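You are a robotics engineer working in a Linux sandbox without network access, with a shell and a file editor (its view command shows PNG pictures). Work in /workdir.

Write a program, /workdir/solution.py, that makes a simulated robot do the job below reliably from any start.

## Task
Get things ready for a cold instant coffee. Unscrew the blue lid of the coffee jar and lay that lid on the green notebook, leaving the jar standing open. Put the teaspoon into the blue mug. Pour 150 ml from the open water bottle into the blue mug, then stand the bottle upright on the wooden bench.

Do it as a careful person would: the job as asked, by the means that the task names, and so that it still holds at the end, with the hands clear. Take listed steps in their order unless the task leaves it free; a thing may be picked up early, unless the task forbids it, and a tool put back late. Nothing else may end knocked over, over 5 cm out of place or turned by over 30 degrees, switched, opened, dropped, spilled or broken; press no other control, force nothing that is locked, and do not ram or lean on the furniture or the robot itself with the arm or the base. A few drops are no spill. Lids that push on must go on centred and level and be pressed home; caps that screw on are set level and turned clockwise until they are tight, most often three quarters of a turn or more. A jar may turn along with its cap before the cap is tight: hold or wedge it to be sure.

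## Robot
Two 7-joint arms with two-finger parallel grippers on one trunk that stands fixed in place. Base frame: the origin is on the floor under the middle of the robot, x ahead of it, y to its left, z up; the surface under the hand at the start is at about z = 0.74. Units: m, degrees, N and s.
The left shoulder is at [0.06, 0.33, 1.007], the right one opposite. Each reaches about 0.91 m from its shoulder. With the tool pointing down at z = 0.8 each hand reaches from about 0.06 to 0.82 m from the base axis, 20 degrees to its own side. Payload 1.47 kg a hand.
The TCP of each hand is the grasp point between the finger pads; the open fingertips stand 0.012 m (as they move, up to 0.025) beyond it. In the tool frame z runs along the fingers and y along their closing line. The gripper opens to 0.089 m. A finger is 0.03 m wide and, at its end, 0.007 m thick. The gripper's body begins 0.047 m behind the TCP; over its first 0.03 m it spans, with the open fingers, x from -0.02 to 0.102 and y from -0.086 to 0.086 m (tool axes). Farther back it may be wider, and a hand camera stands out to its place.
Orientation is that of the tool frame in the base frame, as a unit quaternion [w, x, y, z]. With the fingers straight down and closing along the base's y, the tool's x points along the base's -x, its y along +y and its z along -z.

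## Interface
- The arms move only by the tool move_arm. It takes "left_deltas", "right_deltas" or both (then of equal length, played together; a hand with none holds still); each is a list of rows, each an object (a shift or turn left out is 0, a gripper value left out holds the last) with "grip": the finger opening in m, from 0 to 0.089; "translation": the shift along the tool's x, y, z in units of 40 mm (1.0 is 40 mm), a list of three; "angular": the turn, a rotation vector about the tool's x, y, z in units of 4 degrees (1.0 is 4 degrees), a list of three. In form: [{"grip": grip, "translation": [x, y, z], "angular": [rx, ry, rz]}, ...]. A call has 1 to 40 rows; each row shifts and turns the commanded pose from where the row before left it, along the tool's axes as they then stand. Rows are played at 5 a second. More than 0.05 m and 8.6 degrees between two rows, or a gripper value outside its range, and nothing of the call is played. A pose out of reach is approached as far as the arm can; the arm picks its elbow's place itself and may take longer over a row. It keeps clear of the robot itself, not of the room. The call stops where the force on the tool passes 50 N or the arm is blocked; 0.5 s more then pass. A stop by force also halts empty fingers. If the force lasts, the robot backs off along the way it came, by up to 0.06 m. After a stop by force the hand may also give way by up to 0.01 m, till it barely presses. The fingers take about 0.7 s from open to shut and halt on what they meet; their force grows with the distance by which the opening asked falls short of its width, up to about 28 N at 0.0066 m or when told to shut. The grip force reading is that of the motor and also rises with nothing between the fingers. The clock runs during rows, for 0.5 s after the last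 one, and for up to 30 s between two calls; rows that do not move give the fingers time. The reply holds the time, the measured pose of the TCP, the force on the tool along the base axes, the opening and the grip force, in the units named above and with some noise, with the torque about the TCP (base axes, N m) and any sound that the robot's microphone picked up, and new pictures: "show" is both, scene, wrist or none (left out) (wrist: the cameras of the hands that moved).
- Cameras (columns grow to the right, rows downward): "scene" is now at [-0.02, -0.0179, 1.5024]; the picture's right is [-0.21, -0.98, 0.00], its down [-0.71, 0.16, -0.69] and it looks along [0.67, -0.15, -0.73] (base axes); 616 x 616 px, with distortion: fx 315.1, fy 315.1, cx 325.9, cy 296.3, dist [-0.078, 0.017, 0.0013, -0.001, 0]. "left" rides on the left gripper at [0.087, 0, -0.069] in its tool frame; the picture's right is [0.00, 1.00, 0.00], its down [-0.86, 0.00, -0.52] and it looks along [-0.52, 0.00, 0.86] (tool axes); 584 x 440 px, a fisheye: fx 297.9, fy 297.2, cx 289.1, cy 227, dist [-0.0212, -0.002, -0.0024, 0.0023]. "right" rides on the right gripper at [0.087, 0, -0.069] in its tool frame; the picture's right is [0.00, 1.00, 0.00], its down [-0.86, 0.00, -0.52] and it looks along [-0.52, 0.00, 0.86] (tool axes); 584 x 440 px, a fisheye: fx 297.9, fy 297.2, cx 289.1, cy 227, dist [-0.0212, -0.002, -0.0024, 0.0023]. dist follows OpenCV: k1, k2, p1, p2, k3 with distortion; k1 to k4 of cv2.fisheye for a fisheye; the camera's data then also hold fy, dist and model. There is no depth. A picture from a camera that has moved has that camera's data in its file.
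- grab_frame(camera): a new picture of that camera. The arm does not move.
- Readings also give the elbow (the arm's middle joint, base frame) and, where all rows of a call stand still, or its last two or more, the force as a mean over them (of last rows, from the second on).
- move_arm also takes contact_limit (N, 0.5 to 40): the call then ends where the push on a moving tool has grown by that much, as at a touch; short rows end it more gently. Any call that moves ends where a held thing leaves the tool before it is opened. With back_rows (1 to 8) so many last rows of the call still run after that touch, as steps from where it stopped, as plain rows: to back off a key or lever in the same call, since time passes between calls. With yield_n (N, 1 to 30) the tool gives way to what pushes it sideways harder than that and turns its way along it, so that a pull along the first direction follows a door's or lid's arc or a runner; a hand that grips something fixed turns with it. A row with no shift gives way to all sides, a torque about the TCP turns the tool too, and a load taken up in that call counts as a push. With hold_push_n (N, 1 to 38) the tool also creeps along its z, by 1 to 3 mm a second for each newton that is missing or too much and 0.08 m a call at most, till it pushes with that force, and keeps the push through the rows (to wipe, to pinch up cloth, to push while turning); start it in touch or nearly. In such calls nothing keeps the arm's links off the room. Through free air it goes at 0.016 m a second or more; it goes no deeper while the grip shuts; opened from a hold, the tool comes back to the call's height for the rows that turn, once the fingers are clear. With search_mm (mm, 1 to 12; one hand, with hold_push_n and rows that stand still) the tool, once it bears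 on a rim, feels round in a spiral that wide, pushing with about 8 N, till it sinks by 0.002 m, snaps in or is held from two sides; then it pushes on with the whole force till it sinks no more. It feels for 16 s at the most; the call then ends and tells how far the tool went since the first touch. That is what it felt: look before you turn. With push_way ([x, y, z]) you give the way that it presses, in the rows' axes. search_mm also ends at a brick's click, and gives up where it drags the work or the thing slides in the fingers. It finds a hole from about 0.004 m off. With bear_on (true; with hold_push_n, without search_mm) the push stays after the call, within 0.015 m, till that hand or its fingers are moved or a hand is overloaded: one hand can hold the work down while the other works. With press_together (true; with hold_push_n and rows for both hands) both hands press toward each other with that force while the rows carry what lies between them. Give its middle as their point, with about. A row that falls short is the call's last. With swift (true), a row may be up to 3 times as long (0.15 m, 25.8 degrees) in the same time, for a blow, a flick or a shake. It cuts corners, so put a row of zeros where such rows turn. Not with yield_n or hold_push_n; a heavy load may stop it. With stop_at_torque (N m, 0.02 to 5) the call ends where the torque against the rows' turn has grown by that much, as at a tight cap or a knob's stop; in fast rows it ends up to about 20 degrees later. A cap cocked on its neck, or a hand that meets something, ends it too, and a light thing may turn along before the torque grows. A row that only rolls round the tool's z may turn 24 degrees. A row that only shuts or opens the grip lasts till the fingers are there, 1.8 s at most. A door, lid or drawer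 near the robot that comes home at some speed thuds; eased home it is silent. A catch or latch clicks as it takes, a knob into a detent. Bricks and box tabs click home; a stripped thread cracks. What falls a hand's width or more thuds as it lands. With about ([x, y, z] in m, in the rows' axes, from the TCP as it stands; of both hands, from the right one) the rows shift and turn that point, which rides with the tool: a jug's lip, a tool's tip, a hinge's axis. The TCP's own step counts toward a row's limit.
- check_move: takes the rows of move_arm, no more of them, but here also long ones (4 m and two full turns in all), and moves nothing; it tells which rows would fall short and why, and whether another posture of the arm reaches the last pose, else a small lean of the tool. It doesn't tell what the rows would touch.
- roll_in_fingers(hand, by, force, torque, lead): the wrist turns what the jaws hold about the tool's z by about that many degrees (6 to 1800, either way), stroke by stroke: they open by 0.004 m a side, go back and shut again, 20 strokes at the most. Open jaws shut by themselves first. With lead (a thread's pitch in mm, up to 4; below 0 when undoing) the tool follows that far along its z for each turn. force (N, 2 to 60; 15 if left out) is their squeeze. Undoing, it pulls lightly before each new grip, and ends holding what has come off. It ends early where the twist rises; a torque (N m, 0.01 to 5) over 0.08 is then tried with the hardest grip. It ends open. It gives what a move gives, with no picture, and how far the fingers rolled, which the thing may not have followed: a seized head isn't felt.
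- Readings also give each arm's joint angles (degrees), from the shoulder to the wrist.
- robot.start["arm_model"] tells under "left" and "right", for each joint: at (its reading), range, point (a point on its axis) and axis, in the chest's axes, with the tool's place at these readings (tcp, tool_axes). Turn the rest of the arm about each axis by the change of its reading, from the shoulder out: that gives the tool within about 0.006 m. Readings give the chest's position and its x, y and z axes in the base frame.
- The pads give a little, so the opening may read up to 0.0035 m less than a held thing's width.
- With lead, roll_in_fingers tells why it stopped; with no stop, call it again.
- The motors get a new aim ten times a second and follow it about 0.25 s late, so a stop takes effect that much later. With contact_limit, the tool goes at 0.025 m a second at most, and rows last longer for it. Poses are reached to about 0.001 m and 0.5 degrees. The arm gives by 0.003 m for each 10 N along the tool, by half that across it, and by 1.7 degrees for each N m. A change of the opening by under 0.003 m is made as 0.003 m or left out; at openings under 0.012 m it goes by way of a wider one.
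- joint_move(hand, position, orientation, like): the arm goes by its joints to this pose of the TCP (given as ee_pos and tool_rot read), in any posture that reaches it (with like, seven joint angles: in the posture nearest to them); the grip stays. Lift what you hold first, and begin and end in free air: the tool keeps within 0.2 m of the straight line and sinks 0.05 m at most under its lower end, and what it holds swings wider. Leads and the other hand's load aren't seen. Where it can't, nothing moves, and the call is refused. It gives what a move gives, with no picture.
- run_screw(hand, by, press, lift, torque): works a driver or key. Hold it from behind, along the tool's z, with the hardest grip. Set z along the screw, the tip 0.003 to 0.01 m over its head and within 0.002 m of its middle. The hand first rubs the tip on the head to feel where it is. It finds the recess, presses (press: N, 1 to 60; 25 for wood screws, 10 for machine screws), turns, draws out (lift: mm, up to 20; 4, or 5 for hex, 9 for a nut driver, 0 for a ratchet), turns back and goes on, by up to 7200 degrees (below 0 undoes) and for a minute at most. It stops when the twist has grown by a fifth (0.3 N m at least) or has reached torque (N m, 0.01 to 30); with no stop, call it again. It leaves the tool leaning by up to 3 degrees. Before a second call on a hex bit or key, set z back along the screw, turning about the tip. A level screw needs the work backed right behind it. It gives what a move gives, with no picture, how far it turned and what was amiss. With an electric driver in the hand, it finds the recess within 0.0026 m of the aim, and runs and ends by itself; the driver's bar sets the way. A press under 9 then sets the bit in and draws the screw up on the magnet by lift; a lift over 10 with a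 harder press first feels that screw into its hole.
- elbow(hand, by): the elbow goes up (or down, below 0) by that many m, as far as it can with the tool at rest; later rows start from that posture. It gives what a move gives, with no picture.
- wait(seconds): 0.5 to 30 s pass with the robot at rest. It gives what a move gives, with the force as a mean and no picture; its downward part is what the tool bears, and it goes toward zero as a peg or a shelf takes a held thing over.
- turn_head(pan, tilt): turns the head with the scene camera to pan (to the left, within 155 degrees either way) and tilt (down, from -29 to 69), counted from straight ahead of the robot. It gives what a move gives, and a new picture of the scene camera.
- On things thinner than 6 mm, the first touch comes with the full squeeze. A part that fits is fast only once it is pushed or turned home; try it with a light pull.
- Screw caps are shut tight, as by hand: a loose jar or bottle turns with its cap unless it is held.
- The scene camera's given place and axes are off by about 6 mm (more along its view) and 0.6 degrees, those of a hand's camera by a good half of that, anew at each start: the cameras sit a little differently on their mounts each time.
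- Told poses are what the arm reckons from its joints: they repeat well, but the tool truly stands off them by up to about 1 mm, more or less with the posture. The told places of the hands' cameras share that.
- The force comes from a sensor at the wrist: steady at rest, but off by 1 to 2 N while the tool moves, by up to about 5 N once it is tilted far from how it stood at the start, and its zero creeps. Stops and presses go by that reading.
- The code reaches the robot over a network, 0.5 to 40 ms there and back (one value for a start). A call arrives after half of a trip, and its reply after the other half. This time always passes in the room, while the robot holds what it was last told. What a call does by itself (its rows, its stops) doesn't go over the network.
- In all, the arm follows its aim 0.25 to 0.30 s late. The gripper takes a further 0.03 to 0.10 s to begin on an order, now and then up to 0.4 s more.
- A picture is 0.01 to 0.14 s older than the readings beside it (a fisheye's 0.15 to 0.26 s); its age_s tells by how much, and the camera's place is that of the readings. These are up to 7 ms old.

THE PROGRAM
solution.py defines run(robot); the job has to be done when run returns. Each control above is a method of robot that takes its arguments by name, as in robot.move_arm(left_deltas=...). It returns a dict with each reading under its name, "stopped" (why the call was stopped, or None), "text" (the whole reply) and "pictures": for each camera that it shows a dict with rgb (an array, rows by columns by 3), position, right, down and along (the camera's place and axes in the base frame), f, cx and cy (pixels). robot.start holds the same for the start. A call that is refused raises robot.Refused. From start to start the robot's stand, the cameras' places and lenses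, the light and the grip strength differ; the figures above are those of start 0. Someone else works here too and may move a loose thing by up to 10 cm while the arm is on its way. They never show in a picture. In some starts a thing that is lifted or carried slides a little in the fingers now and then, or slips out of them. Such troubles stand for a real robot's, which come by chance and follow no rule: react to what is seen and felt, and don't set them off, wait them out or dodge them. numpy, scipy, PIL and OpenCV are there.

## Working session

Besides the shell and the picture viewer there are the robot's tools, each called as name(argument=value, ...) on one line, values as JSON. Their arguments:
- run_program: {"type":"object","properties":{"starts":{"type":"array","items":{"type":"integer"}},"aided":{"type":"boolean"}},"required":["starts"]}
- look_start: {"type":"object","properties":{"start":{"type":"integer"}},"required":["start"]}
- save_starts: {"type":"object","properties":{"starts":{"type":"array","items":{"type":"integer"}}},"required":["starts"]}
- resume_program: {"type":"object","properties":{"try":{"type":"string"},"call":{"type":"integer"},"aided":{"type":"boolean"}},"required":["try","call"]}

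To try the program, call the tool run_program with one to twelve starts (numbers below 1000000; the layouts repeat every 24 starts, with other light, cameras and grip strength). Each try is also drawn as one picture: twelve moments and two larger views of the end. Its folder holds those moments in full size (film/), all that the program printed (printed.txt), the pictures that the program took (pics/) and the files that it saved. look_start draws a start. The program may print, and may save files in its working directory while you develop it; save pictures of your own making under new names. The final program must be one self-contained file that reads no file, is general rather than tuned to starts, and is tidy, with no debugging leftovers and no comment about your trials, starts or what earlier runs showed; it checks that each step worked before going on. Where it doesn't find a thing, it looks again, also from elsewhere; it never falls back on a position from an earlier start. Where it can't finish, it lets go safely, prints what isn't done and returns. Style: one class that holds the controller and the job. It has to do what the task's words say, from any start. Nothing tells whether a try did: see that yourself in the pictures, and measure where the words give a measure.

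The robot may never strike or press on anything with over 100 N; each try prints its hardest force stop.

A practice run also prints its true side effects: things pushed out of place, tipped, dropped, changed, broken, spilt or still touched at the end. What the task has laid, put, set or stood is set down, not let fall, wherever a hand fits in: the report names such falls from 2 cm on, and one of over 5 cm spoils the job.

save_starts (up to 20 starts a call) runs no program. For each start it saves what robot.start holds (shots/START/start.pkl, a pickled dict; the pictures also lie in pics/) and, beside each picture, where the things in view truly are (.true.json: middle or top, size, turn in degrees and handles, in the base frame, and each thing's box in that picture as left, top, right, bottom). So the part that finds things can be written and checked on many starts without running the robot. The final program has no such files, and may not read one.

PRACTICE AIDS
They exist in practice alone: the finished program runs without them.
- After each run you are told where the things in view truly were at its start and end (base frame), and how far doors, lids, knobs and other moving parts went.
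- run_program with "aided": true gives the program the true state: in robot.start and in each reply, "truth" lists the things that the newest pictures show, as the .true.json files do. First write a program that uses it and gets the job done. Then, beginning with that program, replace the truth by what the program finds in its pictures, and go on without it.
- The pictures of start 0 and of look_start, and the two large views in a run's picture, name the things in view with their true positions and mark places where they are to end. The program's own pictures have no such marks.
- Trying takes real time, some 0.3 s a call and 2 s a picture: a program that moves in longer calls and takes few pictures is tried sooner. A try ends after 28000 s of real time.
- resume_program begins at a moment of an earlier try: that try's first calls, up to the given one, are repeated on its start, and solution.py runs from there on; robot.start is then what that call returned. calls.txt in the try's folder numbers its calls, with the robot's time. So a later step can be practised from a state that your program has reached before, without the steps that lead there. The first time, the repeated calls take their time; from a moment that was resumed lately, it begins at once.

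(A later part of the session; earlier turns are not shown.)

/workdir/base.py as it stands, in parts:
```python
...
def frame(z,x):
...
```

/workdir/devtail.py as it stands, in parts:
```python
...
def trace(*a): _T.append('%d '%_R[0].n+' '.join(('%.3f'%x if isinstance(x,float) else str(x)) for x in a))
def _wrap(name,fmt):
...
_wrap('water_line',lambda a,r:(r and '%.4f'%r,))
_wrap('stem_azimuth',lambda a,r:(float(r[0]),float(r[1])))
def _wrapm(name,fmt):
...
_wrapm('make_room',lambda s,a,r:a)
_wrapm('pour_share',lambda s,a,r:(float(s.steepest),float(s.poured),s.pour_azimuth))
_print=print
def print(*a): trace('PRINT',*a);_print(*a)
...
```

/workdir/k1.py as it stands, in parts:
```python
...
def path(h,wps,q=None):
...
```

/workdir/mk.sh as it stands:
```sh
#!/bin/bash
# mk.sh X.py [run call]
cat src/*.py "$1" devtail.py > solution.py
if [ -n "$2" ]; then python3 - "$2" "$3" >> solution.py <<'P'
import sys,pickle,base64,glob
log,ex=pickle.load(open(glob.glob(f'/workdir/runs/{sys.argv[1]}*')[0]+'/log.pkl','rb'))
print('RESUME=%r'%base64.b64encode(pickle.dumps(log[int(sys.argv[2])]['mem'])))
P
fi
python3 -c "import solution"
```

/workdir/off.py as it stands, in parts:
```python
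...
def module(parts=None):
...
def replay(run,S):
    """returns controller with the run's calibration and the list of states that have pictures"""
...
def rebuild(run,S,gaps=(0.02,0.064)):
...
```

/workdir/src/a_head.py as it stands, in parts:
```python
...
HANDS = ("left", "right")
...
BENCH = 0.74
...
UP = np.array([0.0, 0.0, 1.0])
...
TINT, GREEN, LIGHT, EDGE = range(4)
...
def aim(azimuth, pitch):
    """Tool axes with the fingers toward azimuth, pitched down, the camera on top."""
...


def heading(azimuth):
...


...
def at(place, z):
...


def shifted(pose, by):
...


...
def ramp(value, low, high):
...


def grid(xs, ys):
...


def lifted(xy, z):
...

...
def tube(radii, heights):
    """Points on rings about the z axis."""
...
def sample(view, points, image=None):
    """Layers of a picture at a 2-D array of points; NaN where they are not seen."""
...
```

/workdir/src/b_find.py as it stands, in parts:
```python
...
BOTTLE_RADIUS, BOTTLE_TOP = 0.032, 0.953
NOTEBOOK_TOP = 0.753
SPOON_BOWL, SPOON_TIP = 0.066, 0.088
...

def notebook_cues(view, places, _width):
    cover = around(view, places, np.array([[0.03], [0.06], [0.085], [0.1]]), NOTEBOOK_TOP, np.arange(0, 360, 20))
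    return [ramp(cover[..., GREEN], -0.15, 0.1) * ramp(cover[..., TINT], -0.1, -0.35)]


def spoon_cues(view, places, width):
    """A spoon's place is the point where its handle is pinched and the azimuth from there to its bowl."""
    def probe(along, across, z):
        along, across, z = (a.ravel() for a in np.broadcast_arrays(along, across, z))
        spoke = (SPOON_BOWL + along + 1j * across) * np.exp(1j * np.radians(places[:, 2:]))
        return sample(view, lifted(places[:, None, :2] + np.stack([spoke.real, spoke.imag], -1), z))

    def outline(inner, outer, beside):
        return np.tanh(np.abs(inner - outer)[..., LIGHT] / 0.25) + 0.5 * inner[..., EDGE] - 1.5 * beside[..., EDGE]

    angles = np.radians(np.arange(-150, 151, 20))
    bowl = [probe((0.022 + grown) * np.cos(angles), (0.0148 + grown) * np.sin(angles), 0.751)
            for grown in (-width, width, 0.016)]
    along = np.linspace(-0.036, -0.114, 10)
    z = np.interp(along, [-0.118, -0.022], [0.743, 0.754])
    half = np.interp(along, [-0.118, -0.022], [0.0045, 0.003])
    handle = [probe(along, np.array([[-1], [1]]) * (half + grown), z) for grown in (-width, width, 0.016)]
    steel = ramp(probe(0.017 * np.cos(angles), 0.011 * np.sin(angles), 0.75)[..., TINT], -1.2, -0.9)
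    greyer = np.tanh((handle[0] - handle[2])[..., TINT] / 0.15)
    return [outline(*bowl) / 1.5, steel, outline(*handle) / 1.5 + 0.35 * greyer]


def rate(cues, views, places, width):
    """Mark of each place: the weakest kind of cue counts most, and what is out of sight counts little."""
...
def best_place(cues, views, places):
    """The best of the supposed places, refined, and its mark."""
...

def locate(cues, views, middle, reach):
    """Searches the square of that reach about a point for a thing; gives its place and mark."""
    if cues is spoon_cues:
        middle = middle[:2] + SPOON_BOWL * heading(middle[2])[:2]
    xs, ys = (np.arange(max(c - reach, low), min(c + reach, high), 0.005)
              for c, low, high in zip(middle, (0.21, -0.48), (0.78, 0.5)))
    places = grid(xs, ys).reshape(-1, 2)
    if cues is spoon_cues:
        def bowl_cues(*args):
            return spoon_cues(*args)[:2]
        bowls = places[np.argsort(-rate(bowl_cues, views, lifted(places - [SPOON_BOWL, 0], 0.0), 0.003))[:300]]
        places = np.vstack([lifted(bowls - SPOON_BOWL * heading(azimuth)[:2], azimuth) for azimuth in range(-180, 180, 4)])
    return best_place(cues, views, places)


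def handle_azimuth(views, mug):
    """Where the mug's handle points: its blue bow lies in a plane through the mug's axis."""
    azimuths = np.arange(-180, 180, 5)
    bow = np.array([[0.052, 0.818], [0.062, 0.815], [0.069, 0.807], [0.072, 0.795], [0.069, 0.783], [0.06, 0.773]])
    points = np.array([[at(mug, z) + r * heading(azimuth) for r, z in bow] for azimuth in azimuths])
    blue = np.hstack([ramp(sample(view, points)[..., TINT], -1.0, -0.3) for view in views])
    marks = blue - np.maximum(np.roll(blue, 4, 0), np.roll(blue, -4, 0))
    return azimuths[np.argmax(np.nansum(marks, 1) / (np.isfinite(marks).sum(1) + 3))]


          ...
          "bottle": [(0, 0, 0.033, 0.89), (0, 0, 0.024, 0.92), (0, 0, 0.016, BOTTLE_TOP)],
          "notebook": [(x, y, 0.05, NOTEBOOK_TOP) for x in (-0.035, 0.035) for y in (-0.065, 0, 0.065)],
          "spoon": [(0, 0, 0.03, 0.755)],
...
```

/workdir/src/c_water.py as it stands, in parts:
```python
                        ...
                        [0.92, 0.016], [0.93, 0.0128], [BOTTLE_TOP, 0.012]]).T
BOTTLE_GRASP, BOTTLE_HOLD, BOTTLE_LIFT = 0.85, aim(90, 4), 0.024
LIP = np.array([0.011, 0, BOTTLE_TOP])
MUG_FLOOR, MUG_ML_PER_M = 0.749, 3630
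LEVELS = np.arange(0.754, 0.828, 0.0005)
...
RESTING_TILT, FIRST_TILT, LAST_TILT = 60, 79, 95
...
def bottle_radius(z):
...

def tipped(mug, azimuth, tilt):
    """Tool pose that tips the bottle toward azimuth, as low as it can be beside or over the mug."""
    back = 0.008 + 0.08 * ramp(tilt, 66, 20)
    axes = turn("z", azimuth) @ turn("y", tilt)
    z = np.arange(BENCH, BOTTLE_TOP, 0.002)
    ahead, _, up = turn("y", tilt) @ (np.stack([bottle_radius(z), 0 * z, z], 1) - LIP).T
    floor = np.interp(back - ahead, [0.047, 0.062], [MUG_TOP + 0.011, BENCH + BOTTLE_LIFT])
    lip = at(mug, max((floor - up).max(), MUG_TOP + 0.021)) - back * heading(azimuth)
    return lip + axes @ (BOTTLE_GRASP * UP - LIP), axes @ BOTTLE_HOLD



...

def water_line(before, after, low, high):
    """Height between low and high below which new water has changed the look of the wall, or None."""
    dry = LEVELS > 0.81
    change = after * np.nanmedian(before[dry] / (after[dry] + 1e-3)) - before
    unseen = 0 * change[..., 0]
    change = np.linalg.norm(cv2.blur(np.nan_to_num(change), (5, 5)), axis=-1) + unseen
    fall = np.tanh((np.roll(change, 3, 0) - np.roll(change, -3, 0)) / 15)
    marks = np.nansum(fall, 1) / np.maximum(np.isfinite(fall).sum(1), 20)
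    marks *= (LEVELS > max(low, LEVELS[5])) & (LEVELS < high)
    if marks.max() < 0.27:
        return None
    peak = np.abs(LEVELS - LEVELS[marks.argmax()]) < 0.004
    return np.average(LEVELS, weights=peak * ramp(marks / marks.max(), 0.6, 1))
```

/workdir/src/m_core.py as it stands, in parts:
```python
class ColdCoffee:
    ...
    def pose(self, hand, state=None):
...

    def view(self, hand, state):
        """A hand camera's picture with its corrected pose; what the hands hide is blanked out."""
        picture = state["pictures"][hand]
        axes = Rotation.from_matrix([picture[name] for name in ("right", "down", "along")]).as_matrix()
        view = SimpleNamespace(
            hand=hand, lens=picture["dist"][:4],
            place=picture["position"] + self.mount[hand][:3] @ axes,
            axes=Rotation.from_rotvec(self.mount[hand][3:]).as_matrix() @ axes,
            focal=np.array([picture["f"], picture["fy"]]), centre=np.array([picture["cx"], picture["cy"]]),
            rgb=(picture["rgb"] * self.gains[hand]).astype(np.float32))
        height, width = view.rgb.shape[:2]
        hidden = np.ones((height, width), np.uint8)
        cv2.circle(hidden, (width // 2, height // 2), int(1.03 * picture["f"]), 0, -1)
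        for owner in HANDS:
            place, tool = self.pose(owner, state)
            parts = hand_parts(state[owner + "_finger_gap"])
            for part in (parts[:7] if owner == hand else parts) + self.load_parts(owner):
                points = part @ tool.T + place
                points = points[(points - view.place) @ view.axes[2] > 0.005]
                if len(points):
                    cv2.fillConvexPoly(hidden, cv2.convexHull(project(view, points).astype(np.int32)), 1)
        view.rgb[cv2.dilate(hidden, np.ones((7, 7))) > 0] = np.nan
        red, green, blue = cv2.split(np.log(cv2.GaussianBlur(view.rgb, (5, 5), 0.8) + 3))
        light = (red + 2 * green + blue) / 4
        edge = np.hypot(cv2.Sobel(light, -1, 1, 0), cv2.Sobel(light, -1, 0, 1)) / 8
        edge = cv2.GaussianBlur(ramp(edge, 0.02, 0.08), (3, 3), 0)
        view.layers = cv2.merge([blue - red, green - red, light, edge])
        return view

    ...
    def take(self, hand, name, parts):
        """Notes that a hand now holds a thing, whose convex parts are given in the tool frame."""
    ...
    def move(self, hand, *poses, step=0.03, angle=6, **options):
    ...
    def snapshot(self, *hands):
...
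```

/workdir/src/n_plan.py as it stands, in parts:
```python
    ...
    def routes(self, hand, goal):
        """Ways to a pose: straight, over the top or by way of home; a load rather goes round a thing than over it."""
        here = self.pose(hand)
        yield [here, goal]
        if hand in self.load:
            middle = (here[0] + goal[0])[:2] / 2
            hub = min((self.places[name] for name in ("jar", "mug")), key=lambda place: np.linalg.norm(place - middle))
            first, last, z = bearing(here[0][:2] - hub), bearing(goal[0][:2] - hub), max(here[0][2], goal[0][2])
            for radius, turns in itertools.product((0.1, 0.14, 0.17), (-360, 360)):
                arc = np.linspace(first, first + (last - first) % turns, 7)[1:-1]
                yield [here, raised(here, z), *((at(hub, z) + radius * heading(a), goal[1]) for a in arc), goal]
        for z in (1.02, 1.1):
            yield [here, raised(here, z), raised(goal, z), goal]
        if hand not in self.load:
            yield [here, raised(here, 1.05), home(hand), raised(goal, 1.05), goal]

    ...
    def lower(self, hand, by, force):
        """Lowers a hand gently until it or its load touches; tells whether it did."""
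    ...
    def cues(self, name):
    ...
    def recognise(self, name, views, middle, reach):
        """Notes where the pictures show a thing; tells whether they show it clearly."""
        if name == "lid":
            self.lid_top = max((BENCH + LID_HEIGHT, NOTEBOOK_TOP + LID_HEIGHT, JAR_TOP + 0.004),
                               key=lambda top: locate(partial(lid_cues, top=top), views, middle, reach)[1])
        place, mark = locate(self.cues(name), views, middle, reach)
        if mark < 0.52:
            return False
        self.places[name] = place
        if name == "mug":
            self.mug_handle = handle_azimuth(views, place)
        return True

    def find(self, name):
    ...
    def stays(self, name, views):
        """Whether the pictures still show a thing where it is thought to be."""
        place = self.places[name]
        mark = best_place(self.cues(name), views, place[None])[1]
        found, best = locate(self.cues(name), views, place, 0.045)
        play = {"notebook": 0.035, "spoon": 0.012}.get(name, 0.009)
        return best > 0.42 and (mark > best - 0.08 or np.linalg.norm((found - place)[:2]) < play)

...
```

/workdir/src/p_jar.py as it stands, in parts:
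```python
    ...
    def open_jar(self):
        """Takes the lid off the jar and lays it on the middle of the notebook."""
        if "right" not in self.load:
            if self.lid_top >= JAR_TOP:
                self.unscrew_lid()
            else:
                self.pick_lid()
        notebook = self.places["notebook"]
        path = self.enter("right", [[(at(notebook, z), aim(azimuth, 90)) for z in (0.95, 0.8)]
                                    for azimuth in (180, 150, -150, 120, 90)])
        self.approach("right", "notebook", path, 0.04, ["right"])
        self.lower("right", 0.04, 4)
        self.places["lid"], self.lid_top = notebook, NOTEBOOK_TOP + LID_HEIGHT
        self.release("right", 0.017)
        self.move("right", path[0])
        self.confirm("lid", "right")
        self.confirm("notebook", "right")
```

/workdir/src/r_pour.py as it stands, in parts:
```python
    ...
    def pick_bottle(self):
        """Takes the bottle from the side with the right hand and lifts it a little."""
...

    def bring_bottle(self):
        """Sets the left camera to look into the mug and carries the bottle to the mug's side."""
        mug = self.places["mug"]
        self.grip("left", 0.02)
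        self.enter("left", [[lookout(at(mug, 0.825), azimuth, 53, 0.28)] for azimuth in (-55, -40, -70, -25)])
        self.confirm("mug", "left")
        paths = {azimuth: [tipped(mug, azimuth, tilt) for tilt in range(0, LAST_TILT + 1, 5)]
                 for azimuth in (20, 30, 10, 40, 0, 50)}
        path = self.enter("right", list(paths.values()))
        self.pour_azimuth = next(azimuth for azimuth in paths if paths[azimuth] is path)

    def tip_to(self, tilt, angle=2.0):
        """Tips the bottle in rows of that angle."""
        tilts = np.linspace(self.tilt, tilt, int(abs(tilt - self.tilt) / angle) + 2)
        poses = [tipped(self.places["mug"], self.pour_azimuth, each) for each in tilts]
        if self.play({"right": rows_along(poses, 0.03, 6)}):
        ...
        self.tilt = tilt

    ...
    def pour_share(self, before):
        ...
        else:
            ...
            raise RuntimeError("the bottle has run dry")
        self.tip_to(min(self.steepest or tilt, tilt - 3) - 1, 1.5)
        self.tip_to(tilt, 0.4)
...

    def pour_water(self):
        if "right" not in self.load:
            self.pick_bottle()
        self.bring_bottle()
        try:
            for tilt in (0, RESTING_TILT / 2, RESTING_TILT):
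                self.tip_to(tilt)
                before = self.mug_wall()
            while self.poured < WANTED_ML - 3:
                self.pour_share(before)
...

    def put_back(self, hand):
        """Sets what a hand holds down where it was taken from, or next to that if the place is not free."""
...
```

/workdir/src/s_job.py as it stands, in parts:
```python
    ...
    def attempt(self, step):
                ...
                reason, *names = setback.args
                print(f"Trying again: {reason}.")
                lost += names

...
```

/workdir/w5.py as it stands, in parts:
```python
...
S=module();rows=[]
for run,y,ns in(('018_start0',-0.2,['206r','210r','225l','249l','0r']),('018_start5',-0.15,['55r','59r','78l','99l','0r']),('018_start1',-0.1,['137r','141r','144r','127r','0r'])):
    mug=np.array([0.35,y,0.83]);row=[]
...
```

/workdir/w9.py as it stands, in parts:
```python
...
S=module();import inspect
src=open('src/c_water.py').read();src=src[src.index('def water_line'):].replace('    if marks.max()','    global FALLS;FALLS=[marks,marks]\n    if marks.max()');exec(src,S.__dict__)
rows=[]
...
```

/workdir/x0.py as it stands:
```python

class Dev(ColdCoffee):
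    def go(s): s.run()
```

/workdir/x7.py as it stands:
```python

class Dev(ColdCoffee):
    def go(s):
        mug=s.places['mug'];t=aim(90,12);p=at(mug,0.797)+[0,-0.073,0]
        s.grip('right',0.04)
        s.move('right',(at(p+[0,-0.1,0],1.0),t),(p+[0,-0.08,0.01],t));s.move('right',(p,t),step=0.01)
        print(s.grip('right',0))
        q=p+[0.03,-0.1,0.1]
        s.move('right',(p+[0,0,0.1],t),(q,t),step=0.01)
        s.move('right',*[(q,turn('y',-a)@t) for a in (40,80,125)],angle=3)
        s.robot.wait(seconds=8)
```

resume_program(try="019_start0", call=196, aided=true)

```text
start 0: the program ran to its end; ended at 534 s after 8 calls; force stops 0; side effects: blue mug tipped; spilled 156 ml or g; blue mug was pushed out of place; blue mug is still touched; something was spilt; picture: runs/020_start0/film.png
truly, at the start (base frame, m): coffee jar middle [0.34, -0.03, 0.821], turned -90.0 degrees; teaspoon middle [0.33, 0.15, 0.747], turned -90.0 degrees; mug middle [0.35, -0.218, 0.787], turned -90.0 degrees; water bottle middle [0.54, -0.05, 0.846], turned -90.0 degrees; work bench top [0.735, 0.17, 0.74], turned -90.0 degrees; lid middle [0.34, -0.03, 0.893], turned -90.0 degrees; half-built keyboard middle [0.525, 0.24, 0.75], turned -87.0 degrees; letter keycap middle [0.521, 0.311, 0.768], turned -90.0 degrees; letter keycap middle [0.52, 0.33, 0.768], turned -90.0 degrees; letter keycap middle [0.54, 0.317, 0.768], turned -90.0 degrees; letter keycap middle [0.519, 0.349, 0.768], turned -90.0 degrees; letter keycap middle [0.539, 0.336, 0.768], turned -90.0 degrees; letter keycap middle [0.538, 0.355, 0.768], turned -90.0 degrees; red key switch middle [0.642, 0.185, 0.749], turned -96.0 degrees; red key switch middle [0.648,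 0.153, 0.749], turned -85.0 degrees; notebook middle [0.58, -0.23, 0.747], turned -90.0 degrees
truly, at the end (base frame, m): coffee jar middle [0.34, -0.031, 0.821], turned -86.0 degrees; teaspoon middle [0.378, -0.286, 0.873], turned -26.0 degrees; mug middle [0.397, -0.317, 0.905], turned -99.0 degrees; water bottle middle [0.542, -0.05, 0.846], turned -83.0 degrees; work bench top [0.735, 0.17, 0.74], turned -90.0 degrees; lid middle [0.575, -0.247, 0.767], turned -79.0 degrees; notebook middle [0.581, -0.23, 0.747], turned -90.0 degrees; letter keycap middle [0.521, 0.311, 0.768], turned -90.0 degrees; letter keycap middle [0.52, 0.33, 0.768], turned -90.0 degrees; letter keycap middle [0.519, 0.349, 0.768], turned -90.0 degrees; letter keycap middle [0.54, 0.317, 0.768], turned -90.0 degrees; letter keycap middle [0.539, 0.336, 0.768], turned -90.0 degrees; letter keycap middle [0.538, 0.355, 0.768], turned -90.0 degrees; half-built keyboard middle [0.525, 0.24, 0.75], turned -87.0 degrees; stubby screwdriver middle [0.495, 0.46, 0.756], turned -55.0 degrees; dish cloth middle [0.761, -0.461, 0.741], its own corners [[0.606, -0.302, 0.74], [0.603, -0.605, 0.742], [0.907, -0.613, 0.741], [0.909, -0.311, 0.743]], 100% lying open
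0.0136
```

```bash
cd /workdir; sed -i "s/mug=s.places\['mug'\];/s.snapshot('right');mug=np.array([t for t in s.state['truth'] if t['name']=='mug'][0]['centre'][:2])+[0,0.018];/" x7.py; ./mk.sh x7.py
```

```text
(no output)
```

resume_program(try="019_start1", call=191, aided=true)

```text
start 1: the program ran to its end; ended at 527 s after 9 calls; force stops 0; side effects: blue mug tipped; blue mug was pushed out of place; blue mug is still touched; picture: runs/021_start1/film.png
truly, at the start (base frame, m): coffee jar middle [0.34, 0.07, 0.821], turned -90.0 degrees; teaspoon middle [0.33, 0.25, 0.747], turned -90.0 degrees; mug middle [0.35, -0.118, 0.787], turned -90.0 degrees; water bottle middle [0.54, 0.05, 0.846], turned -90.0 degrees; work bench top [0.735, 0.27, 0.74], turned -90.0 degrees; lid middle [0.34, 0.07, 0.893], turned -90.0 degrees; notebook middle [0.58, -0.13, 0.747], turned -90.0 degrees
truly, at the end (base frame, m): coffee jar middle [0.339, 0.071, 0.821], turned -85.0 degrees; teaspoon middle [0.362, -0.172, 0.925], turned -37.0 degrees; mug middle [0.393, -0.209, 0.928], turned -91.0 degrees; water bottle middle [0.541, 0.049, 0.846], turned -91.0 degrees; work bench top [0.735, 0.27, 0.74], turned -90.0 degrees; lid middle [0.581, -0.139, 0.767], turned -80.0 degrees; notebook middle [0.58, -0.13, 0.747], turned -90.0 degrees; half-built keyboard middle [0.525, 0.34, 0.75], turned -87.0 degrees; letter keycap middle [0.521, 0.411, 0.768], turned -90.0 degrees; letter keycap middle [0.52, 0.43, 0.768], turned -90.0 degrees; letter keycap middle [0.54, 0.417, 0.768], turned -90.0 degrees; letter keycap middle [0.519, 0.449, 0.768], turned -90.0 degrees; letter keycap middle [0.539, 0.436, 0.768], turned -90.0 degrees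; letter keycap middle [0.538, 0.455, 0.768], turned -90.0 degrees; red key switch middle [0.642, 0.285, 0.749], turned -96.0 degrees; red key switch middle [0.638, 0.319, 0.749], turned -118.0 degrees
0.0136
```

resume_program(try="019_start3", call=191, aided=true)

```text
start 3: the program ran to its end; ended at 523 s after 9 calls; force stops 0; side effects: blue mug tipped; spilled 150 ml or g; blue mug was pushed out of place; blue mug is still touched; something was spilt; picture: runs/022_start3/film.png
truly, at the start (base frame, m): coffee jar middle [0.34, -0.03, 0.821], turned -90.0 degrees; teaspoon middle [0.33, 0.15, 0.747], turned -90.0 degrees; mug middle [0.35, -0.218, 0.787], turned -90.0 degrees; water bottle middle [0.54, -0.05, 0.846], turned -90.0 degrees; work bench top [0.735, 0.17, 0.74], turned -90.0 degrees; lid middle [0.34, -0.03, 0.893], turned -90.0 degrees; half-built keyboard middle [0.525, 0.24, 0.75], turned -87.0 degrees; letter keycap middle [0.521, 0.311, 0.768], turned -90.0 degrees; letter keycap middle [0.52, 0.33, 0.768], turned -90.0 degrees; letter keycap middle [0.54, 0.317, 0.768], turned -90.0 degrees; notebook middle [0.58, -0.23, 0.747], turned -90.0 degrees; letter keycap middle [0.539, 0.336, 0.768], turned -90.0 degrees; letter keycap middle [0.519, 0.349, 0.768], turned -90.0 degrees
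truly, at the end (base frame, m): coffee jar middle [0.339, -0.029, 0.821], turned -86.0 degrees; teaspoon middle [0.375, -0.284, 0.877], turned -18.0 degrees; mug middle [0.396, -0.313, 0.911], turned -100.0 degrees; water bottle middle [0.542, -0.05, 0.846], turned -90.0 degrees; work bench top [0.735, 0.17, 0.74], turned -90.0 degrees; lid middle [0.579, -0.246, 0.767], turned -80.0 degrees; notebook middle [0.58, -0.23, 0.747], turned -90.0 degrees; letter keycap middle [0.521, 0.311, 0.768], turned -90.0 degrees; letter keycap middle [0.52, 0.33, 0.768], turned -90.0 degrees; letter keycap middle [0.519, 0.349, 0.768], turned -90.0 degrees; letter keycap middle [0.54, 0.317, 0.768], turned -90.0 degrees; letter keycap middle [0.539, 0.336, 0.768], turned -90.0 degrees; letter keycap middle [0.538, 0.355, 0.768], turned -90.0 degrees; half-built keyboard middle [0.525, 0.24, 0.75], turned -87.0 degrees; stubby screwdriver middle [0.495, 0.46, 0.756], turned -55.0 degrees; letter keycap middle [0.634, 0.293, 0.749], turned -78.0 degrees
0.0136
```

resume_program(try="019_start4", call=339, aided=true)

```text
start 4: the program ran to its end; ended at 691 s after 9 calls; force stops 0; side effects: blue mug tipped; spilled 150 ml or g; blue mug was pushed out of place; blue mug is still touched; something was spilt; picture: runs/023_start4/film.png
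truly, at the start (base frame, m): coffee jar middle [0.34, 0.07, 0.821], turned -90.0 degrees; teaspoon middle [0.33, 0.25, 0.747], turned -90.0 degrees; mug middle [0.35, -0.118, 0.787], turned -90.0 degrees; water bottle middle [0.54, 0.05, 0.846], turned -90.0 degrees; work bench top [0.735, 0.27, 0.74], turned -90.0 degrees; lid middle [0.34, 0.07, 0.893], turned -90.0 degrees; fn key socket middle [0.491, 0.272, 0.747], slid to -0.0 (shut 0.0, open 0.0); half-built keyboard middle [0.525, 0.34, 0.75], turned -87.0 degrees; letter keycap middle [0.521, 0.411, 0.768], turned -90.0 degrees; notebook middle [0.58, -0.13, 0.747], turned -90.0 degrees; letter keycap middle [0.54, 0.417, 0.768], turned -90.0 degrees; letter keycap middle [0.52, 0.43, 0.768], turned -90.0 degrees; letter keycap middle [0.539, 0.436, 0.768], turned -90.0 degrees; letter keycap middle [0.519, 0.449, 0.768], turned -90.0 degrees; red key switch middle [0.648, 0.253, 0.749], turned -85.0 degrees; red key switch middle [0.642, 0.285, 0.749], turned -96.0 degrees
truly, at the end (base frame, m): coffee jar middle [0.338, 0.07, 0.821], turned -85.0 degrees; teaspoon middle [0.367, -0.19, 0.868], turned -14.0 degrees; mug middle [0.391, -0.219, 0.899], turned -90.0 degrees; water bottle middle [0.541, 0.05, 0.846], turned -90.0 degrees; work bench top [0.735, 0.27, 0.74], turned -90.0 degrees; lid middle [0.582, -0.141, 0.767], turned -81.0 degrees; notebook middle [0.58, -0.13, 0.747], turned -90.0 degrees; fn key socket middle [0.491, 0.272, 0.747], slid to -0.0 (shut 0.0, open 0.0); half-built keyboard middle [0.525, 0.34, 0.75], turned -87.0 degrees; letter keycap middle [0.521, 0.411, 0.768], turned -90.0 degrees; letter keycap middle [0.52, 0.43, 0.768], turned -90.0 degrees; letter keycap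 middle [0.54, 0.417, 0.768], turned -90.0 degrees; letter keycap middle [0.519, 0.449, 0.768], turned -90.0 degrees; letter keycap middle [0.539, 0.436, 0.768], turned -90.0 degrees; letter keycap middle [0.538, 0.455, 0.768], turned -90.0 degrees; dish cloth middle [0.761, -0.361, 0.741], its own corners [[0.606, -0.202, 0.741], [0.603, -0.505, 0.742], [0.907, -0.513, 0.741], [0.909, -0.211, 0.743]], 100% lying open
truly, parts that move: fn key socket slides from 0 (shut) to 0 (open) mm: -0 at the start, -0 to -0 on the way, -0 at the end
0.0136
```

```bash
cd /workdir; python3 - <<'E'
def sub(f,a,b):
    s=open(f).read();assert a in s,(f,a);open(f,'w').write(s.replace(a,b))
sub('src/c_water.py','MUG_FLOOR, MUG_ML_PER_M = 0.749, 3630','MUG_FLOOR, MUG_ML_PER_M = 0.75, 3630')
s=open('src/b_find.py').read()
a=s.index('def notebook_cues');b=s.index('def spoon_cues')
s=s[:a]+'''def flat(view, places, along, across, z):
    """Layers at points fixed to a flat thing, whose place has an azimuth as its third number."""
    along, across, z = (a.ravel() for a in np.broadcast_arrays(along, across, z))
    spoke = (along + 1j * across) * np.exp(1j * np.radians(places[:, 2:]))
    return sample(view, lifted(places[:, None, :2] + np.stack([spoke.real, spoke.imag], -1), z))


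def notebook_cues(view, places, width):
    def green(along, across):
        layers = flat(view, places, along, across, NOTEBOOK_TOP)
        return ramp(layers[..., GREEN], -0.15, 0.1) * ramp(layers[..., TINT], -0.1, -0.35)

    angles = np.radians(np.arange(0, 360, 10))
    along, across = np.cos(angles), np.sin(angles)
    border = np.maximum(np.abs(along), np.abs(across))
    inner, outer = (green((0.105 + grown) * along / border, (0.074 + grown) * across / border)
                    for grown in (-0.002 - 2 * width, 0.002 + 2 * width))
    return [green(0.06 * along, 0.06 * across), inner - outer]


'''+s[b:]
s=s.replace('''        along, across, z = (a.ravel() for a in np.broadcast_arrays(along, across, z))
        spoke = (SPOON_BOWL + along + 1j * across) * np.exp(1j * np.radians(places[:, 2:]))
        return sample(view, lifted(places[:, None, :2] + np.stack([spoke.real, spoke.imag], -1), z))
''','''        return flat(view, places, SPOON_BOWL + along, across, z)
''')
a=s.index('def locate(');b=s.index('def handle_azimuth')
s=s[:a]+'''def locate(cues, views, middle, reach):
    """Searches the square of that reach about a point for a thing; gives its place and mark."""
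    ahead = {spoon_cues: SPOON_BOWL, notebook_cues: 0}.get(cues)
    if ahead:
        middle = middle[:2] + ahead * heading(middle[2])[:2]
    xs, ys = (np.arange(max(c - reach, low), min(c + reach, high), 0.005)
              for c, low, high in zip(middle, (0.21, -0.48), (0.78, 0.5)))
    places = grid(xs, ys).reshape(-1, 2)
    if ahead is not None:
        # A flat thing is sought by its round part first, and only then in all directions.
        marks = rate(lambda *args: cues(*args)[:-1], views, lifted(places - [ahead, 0], 0.0), 0.003)
        spots = places[np.argsort(-marks)[:300]]
        places = np.vstack([lifted(spots - ahead * heading(azimuth)[:2], azimuth) for azimuth in range(-180, 180, 4)])
    return best_place(cues, views, places)


'''+s[b:]
s=s.replace('[(x, y, 0.05, NOTEBOOK_TOP) for x in (-0.035, 0.035) for y in (-0.065, 0, 0.065)]','[(0, 0, 0.13, NOTEBOOK_TOP)]')
open('src/b_find.py','w').write(s)
sub('src/n_plan.py','''        place, mark = locate(self.cues(name), views, middle, reach)
        if mark < 0.52:
            return False
        self.places[name] = place
        if name == "mug":
            self.mug_handle = handle_azimuth(views, place)
        return True
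''','''        for hands in (HANDS, ["left"], ["right"]):
            chosen = [view for view in views if view.hand in hands]
            place, mark = locate(self.cues(name), chosen, middle, reach) if chosen else (None, 0)
            if mark > (0.52 if len(chosen) == len(views) else 0.56):
                self.places[name] = place
                if name == "mug":
                    self.mug_handle = handle_azimuth(chosen, place)
                return True
        return False
''')
sub('src/n_plan.py','''{"notebook": 0.035, "spoon": 0.012}.get(name, 0.009)''','''0.013 if name in ("notebook", "spoon") else 0.009''')
sub('src/p_jar.py','for z in (0.95, 0.8)]','for z in (0.95, 0.815)]')
sub('src/p_jar.py','self.lower("right", 0.04, 4)','self.lower("right", 0.055, 4)')
sub('src/p_jar.py','= notebook, NOTEBOOK_TOP','= notebook[:2], NOTEBOOK_TOP')
sub('src/n_plan.py','''key=lambda place: np.linalg.norm(place - middle))''','''key=lambda place: np.linalg.norm(place - middle))''')
sub('src/c_water.py','''def tipped(mug, azimuth, tilt):
    """Tool pose that tips the bottle toward azimuth, as low as it can be beside or over the mug."""''','''def bottle_parts(grasp):
    """Body, shoulder and neck of a bottle held at that height, as points in the tool frame."""
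    z = np.arange(BENCH, BOTTLE_TOP + 0.001, 0.0106)
    return [(tube(bottle_radius(part), part) - grasp * UP) @ BOTTLE_HOLD for part in (z[:14], z[13:19], z[18:])]


def bottle_grasp(view, pose):
    """At what height a hand holds the bottle, going by the orange ring on its neck, or None."""
    grasps = BOTTLE_GRASP + np.arange(-0.008, 0.04, 0.0005)
    ring = 0.0155 * np.array([heading(azimuth) for azimuth in range(-150, -29, 10)]) - grasps[:, None, None] * UP
    below, on, above = (ramp(sample(view, pose[0] + (ring + z * UP) @ BOTTLE_HOLD @ pose[1].T)[..., TINT], -1.2, -1.7)
                        for z in (0.9335, 0.9385, 0.9435))
    marks = np.nan_to_num(on - (below + above) / 2).mean(1)
    return np.average(grasps, weights=ramp(marks / marks.max(), 0.7, 1)) if marks.max() > 0.35 else None


def tipped(mug, azimuth, tilt, grasp):
    """Tool pose that tips the bottle toward azimuth, as low as it can be beside or over the mug."""''')
sub('src/c_water.py','(BOTTLE_GRASP * UP - LIP)','(grasp * UP - LIP)')
E
cat > w4.py <<'E'
from off import *
S=module()
src=open('src/c_water.py').read();src=src[src.index('def bottle_grasp'):src.index('def tipped')].replace('    return np.av','    global M;M=marks.max()\n    return np.av');exec(src,S.__dict__)
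for run in('018_start0','018_start5'):
    c,sts=rebuild('runs/'+run,S);out=[]
    for s in [s for s in sts if 'right' in s['pictures']][-12:]:
        g=S.bottle_grasp(c.view('right',s),c.pose('right',s));out.append('%d:%s/%.2f'%(s['n'],g and '%.4f'%g,S.M))
    print(*out)
import time
for k in (0,1,2,3,4,7):
    c,sts=replay(f'runs/019_start{k}',S);y0=[0,0.1,0.05][k%3];t=time.time()
    p,m=S.locate(S.notebook_cues,[c.view(h,s) for s in sts[:4] for h in S.HANDS],S.MIDDLE,0.7);out=['%.1fs'%(time.time()-t),p-[0.58,y0-0.23,0],round(m,2)]
    for s in sts:
        if 50<=s['n']<=65:
            c.load=s['mem']['load'];q,m=S.locate(S.notebook_cues,[c.view('right',s)],p,0.045);out.append('%d,%d/%.2f'%(*((q-p)[:2]*1000),m))
    print(*out)
E
python3 w4.py
```

```text
234:0.8494/0.95 239:0.8494/0.91 249:0.8536/0.51 251:0.8538/0.84 253:0.8535/0.72 260:0.8535/0.74 266:0.8535/0.72 273:0.8534/0.71 280:0.8535/0.71 283:0.8536/0.84 285:0.8536/0.51 292:None/0.30
87:0.8504/0.92 93:0.8503/0.92 103:0.8503/0.43 105:None/0.22 107:0.8503/0.53 115:0.8502/0.54 122:0.8502/0.53 129:0.8504/0.58 136:0.8503/0.56 139:None/0.23 141:0.8504/0.42 149:None/0.31
5.3s [  -0.0017   -0.0026 -181.1398] 0.88 2,-3/1.00 0,1/1.00 3,0/0.98 1,-2/1.00 3,-1/1.00 1,-3/1.00 1,-1/1.00
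5.4s [   0.0001   -0.0016 -180.0125] 0.91 2,-3/1.00 0,-4/1.00 0,0/1.00 0,-1/1.00 0,-3/1.00 2,-2/1.00 2,-4/1.00
5.6s [-0.0031 -0.0041 -0.4945] 0.9 2,0/1.00 0,3/1.00 0,-1/1.00 5,3/0.99 1,0/0.92 4,0/0.99 4,0/0.99
5.5s [-0.0025 -0.0026 -0.6152] 0.91 1,2/1.00 3,3/1.00 1,3/1.00 -1,3/1.00 1,0/1.00 0,-1/1.00 3,2/1.00
5.1s [  -0.0016   -0.0025 -180.0472] 0.91 0,-4/1.00 1,0/1.00 1,0/1.00 0,-2/1.00 1,-3/0.93 0,-4/1.00 0,-4/1.00
5.2s [  -0.0025   -0.0016 -180.0658] 0.92 5,-1/1.00 2,-1/1.00 4,-3/1.00 0,-4/1.00 2,-4/1.00 2,-4/1.00 2,-4/1.00
```

```bash
cd /workdir; python3 - <<'E'
def sub(f,a,b):
    s=open(f).read();assert a in s,(f,a);open(f,'w').write(s.replace(a,b))
sub('src/c_water.py','''    below, on, above = (ramp(sample(view, pose[0] + (ring + z * UP) @ BOTTLE_HOLD @ pose[1].T)[..., TINT], -1.2, -1.7)
                        for z in (0.9335, 0.9385, 0.9435))
    marks = np.nan_to_num(on - (below + above) / 2).mean(1)
''','''    below, on, above = (sample(view, pose[0] + (ring + z * UP) @ BOTTLE_HOLD @ pose[1].T)[..., TINT]
                        for z in (0.9335, 0.9385, 0.9435))
    marks = np.nan_to_num(np.tanh((np.minimum(below, above) - on) / 0.4)).mean(1)
''')
s=open('w4.py').read();open('w4.py','w').write(s[:s.index('import time')])
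E
python3 w4.py
```

```text
234:0.8496/1.00 239:0.8497/0.97 249:0.8532/0.51 251:0.8539/0.98 253:0.8534/0.83 260:0.8534/0.83 266:0.8536/0.84 273:0.8535/0.84 280:0.8535/0.84 283:0.8538/0.99 285:0.8532/0.50 292:None/0.30
87:0.8505/0.93 93:0.8504/0.96 103:0.8505/0.45 105:None/0.23 107:0.8503/0.54 115:0.8503/0.54 122:0.8503/0.54 129:0.8505/0.61 136:0.8504/0.59 139:None/0.22 141:0.8505/0.45 149:None/0.26
```

```bash
cd /workdir; python3 - <<'E'
def sub(f,a,b):
    s=open(f).read();assert a in s,(f,a);open(f,'w').write(s.replace(a,b))
sub('src/m_core.py','''    def view(self, hand, state):
        """A hand camera's picture with its corrected pose; what the hands hide is blanked out."""''','''    def view(self, hand, state, blanked=HANDS):
        """A hand camera's picture with its corrected pose; the hands and their loads are blanked out."""''')
sub('src/m_core.py','for owner in HANDS:','for owner in blanked:')
s=open('src/r_pour.py').read()
a=s.index('        z = np.arange(BENCH');b=s.index('    def bring_bottle')
s=s[:a]+'''        self.take("right", "bottle", bottle_parts(BOTTLE_GRASP))
        self.load["right"].grasp = BOTTLE_GRASP
        self.move("right", shifted(path[1], BOTTLE_LIFT * UP), step=0.005)
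        self.follow_slide()

    def follow_slide(self):
        """Looks how far the bottle has slid through the fingers and makes up for it."""
        load, view = self.load["right"], self.view("right", self.snapshot("right"), ())
        pose = self.pose("right")
        grasp = bottle_grasp(view, pose)
        if grasp is None or grasp > HIGHEST_GRASP:
            load.grasp = None
            raise RuntimeError("the bottle does not sit well in the fingers")
        if abs(grasp - load.grasp) > 0.002:
            self.move("right", shifted(pose, (grasp - load.grasp) * pose[1] @ BOTTLE_HOLD[2]))
            load.grasp, load.parts, load.rest = grasp, bottle_parts(grasp), (at(load.rest[0], grasp), load.rest[1])

    def tipped(self, azimuth, tilt):
        return tipped(self.places["mug"], azimuth, tilt, self.load["right"].grasp)

'''+s[b:]
s=s.replace('[tipped(mug, azimuth, tilt) for','[self.tipped(azimuth, tilt) for').replace('[tipped(self.places["mug"], self.pour_azimuth, each) for','[self.tipped(self.pour_azimuth, each) for')
s=s.replace('''            load.grasp = None
''','''            load.firm = False
''').replace('''        self.load["right"].grasp = BOTTLE_GRASP
''','''        vars(self.load["right"]).update(grasp=BOTTLE_GRASP, firm=True)
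''')
s=s.replace('''        self.tip_to(min(self.steepest or''','''        self.follow_slide()
        self.tip_to(min(self.steepest or''')
s=s.replace('''        if "right" not in self.load:
            self.pick_bottle()
''','''        if "right" in self.load and not self.load["right"].firm:
            self.put_back("right")
        if "right" not in self.load:
            self.pick_bottle()
''')
s=s.replace('''        try:
            for tilt in (0, RESTING_TILT / 2, RESTING_TILT):
''','''        try:
            for tilt in (0, RESTING_TILT / 2, RESTING_TILT):
                self.follow_slide()
''').replace('WANTED_ML - 3','WANTED_ML - 4')
open('src/r_pour.py','w').write(s)
sub('src/c_water.py','BOTTLE_GRASP, BOTTLE_HOLD, BOTTLE_LIFT = 0.85, aim(90, 4), 0.024','BOTTLE_GRASP, HIGHEST_GRASP, BOTTLE_HOLD, BOTTLE_LIFT = 0.85, 0.866, aim(90, 4), 0.024')
sub('devtail.py',"_wrap('stem_azimuth'","_wrap('bottle_grasp',lambda a,r:(r and '%.4f'%r,))\n_wrap('stem_azimuth'")
sub('w4.py',"c.view('right',s)","c.view('right',s,())")
E
python3 w4.py; ./mk.sh x0.py
cat > sm.sh <<'E'
#!/bin/bash
# sm.sh NNN : summary of the traces
for d in runs/$1*; do echo "== $d"; python3 - $d <<'P'
import sys,re
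L=open(sys.argv[1]+'/trace.txt').read().splitlines();out=[];low={}
for l in L:
    w=l.split()
    if len(w)<2:continue
    if w[1]=='locate':
        m=float(l.split(']')[1].split()[0]);low[w[2]]=min(low.get(w[2],1),m)
    elif w[1]=='pour_share':out.append('%.1f°=%.0f'%(float(w[2]),float(w[3]))+('' if w[4]=='20' else 'az'+w[4]))
    elif w[1]=='water_line':
        if w[2]=='None':out.append('?')
    elif w[1]=='lower':out.append('%s:z%s%s'%(w[0],l.split()[-1].rstrip(']') or l.split()[-2],'' if w[3]=='True' else ' NOTOUCH'))
    elif w[1]=='stem_azimuth':out.append('stem%s/%s'%(w[2][:-4],w[3][:4]))
    elif w[1]=='bottle_grasp':
        g=w[2][:5]
        if g!=low.get('g'):out.append('g'+g);low['g']=g
    elif w[1]=='STOP':
        if 'changed by as much' not in l:out.append(l[:70])
    elif w[1]!='take':out.append(l.replace('PRINT ','').replace('Trying again: ','')[:70])
low.pop('g',0);print(' | '.join(out));print('  low:',*['%s %.2f'%k for k in low.items()])
P
done
E
chmod +x sm.sh
```

```text
234:0.8496/1.00 239:0.8497/0.97 249:0.8530/1.00 251:0.8534/1.00 253:0.8533/0.80 260:0.8532/0.80 266:0.8533/0.81 273:0.8533/0.82 280:0.8534/0.82 283:0.8533/1.00 285:0.8530/1.00 292:None/0.30
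87:0.8505/0.93 93:0.8504/0.96 103:0.8504/0.98 105:0.8506/0.92 107:0.8490/0.91 115:0.8488/0.92 122:0.8488/0.94 129:0.8487/0.95 136:0.8488/0.94 139:0.8506/0.93 141:0.8504/0.98 149:None/0.26
```

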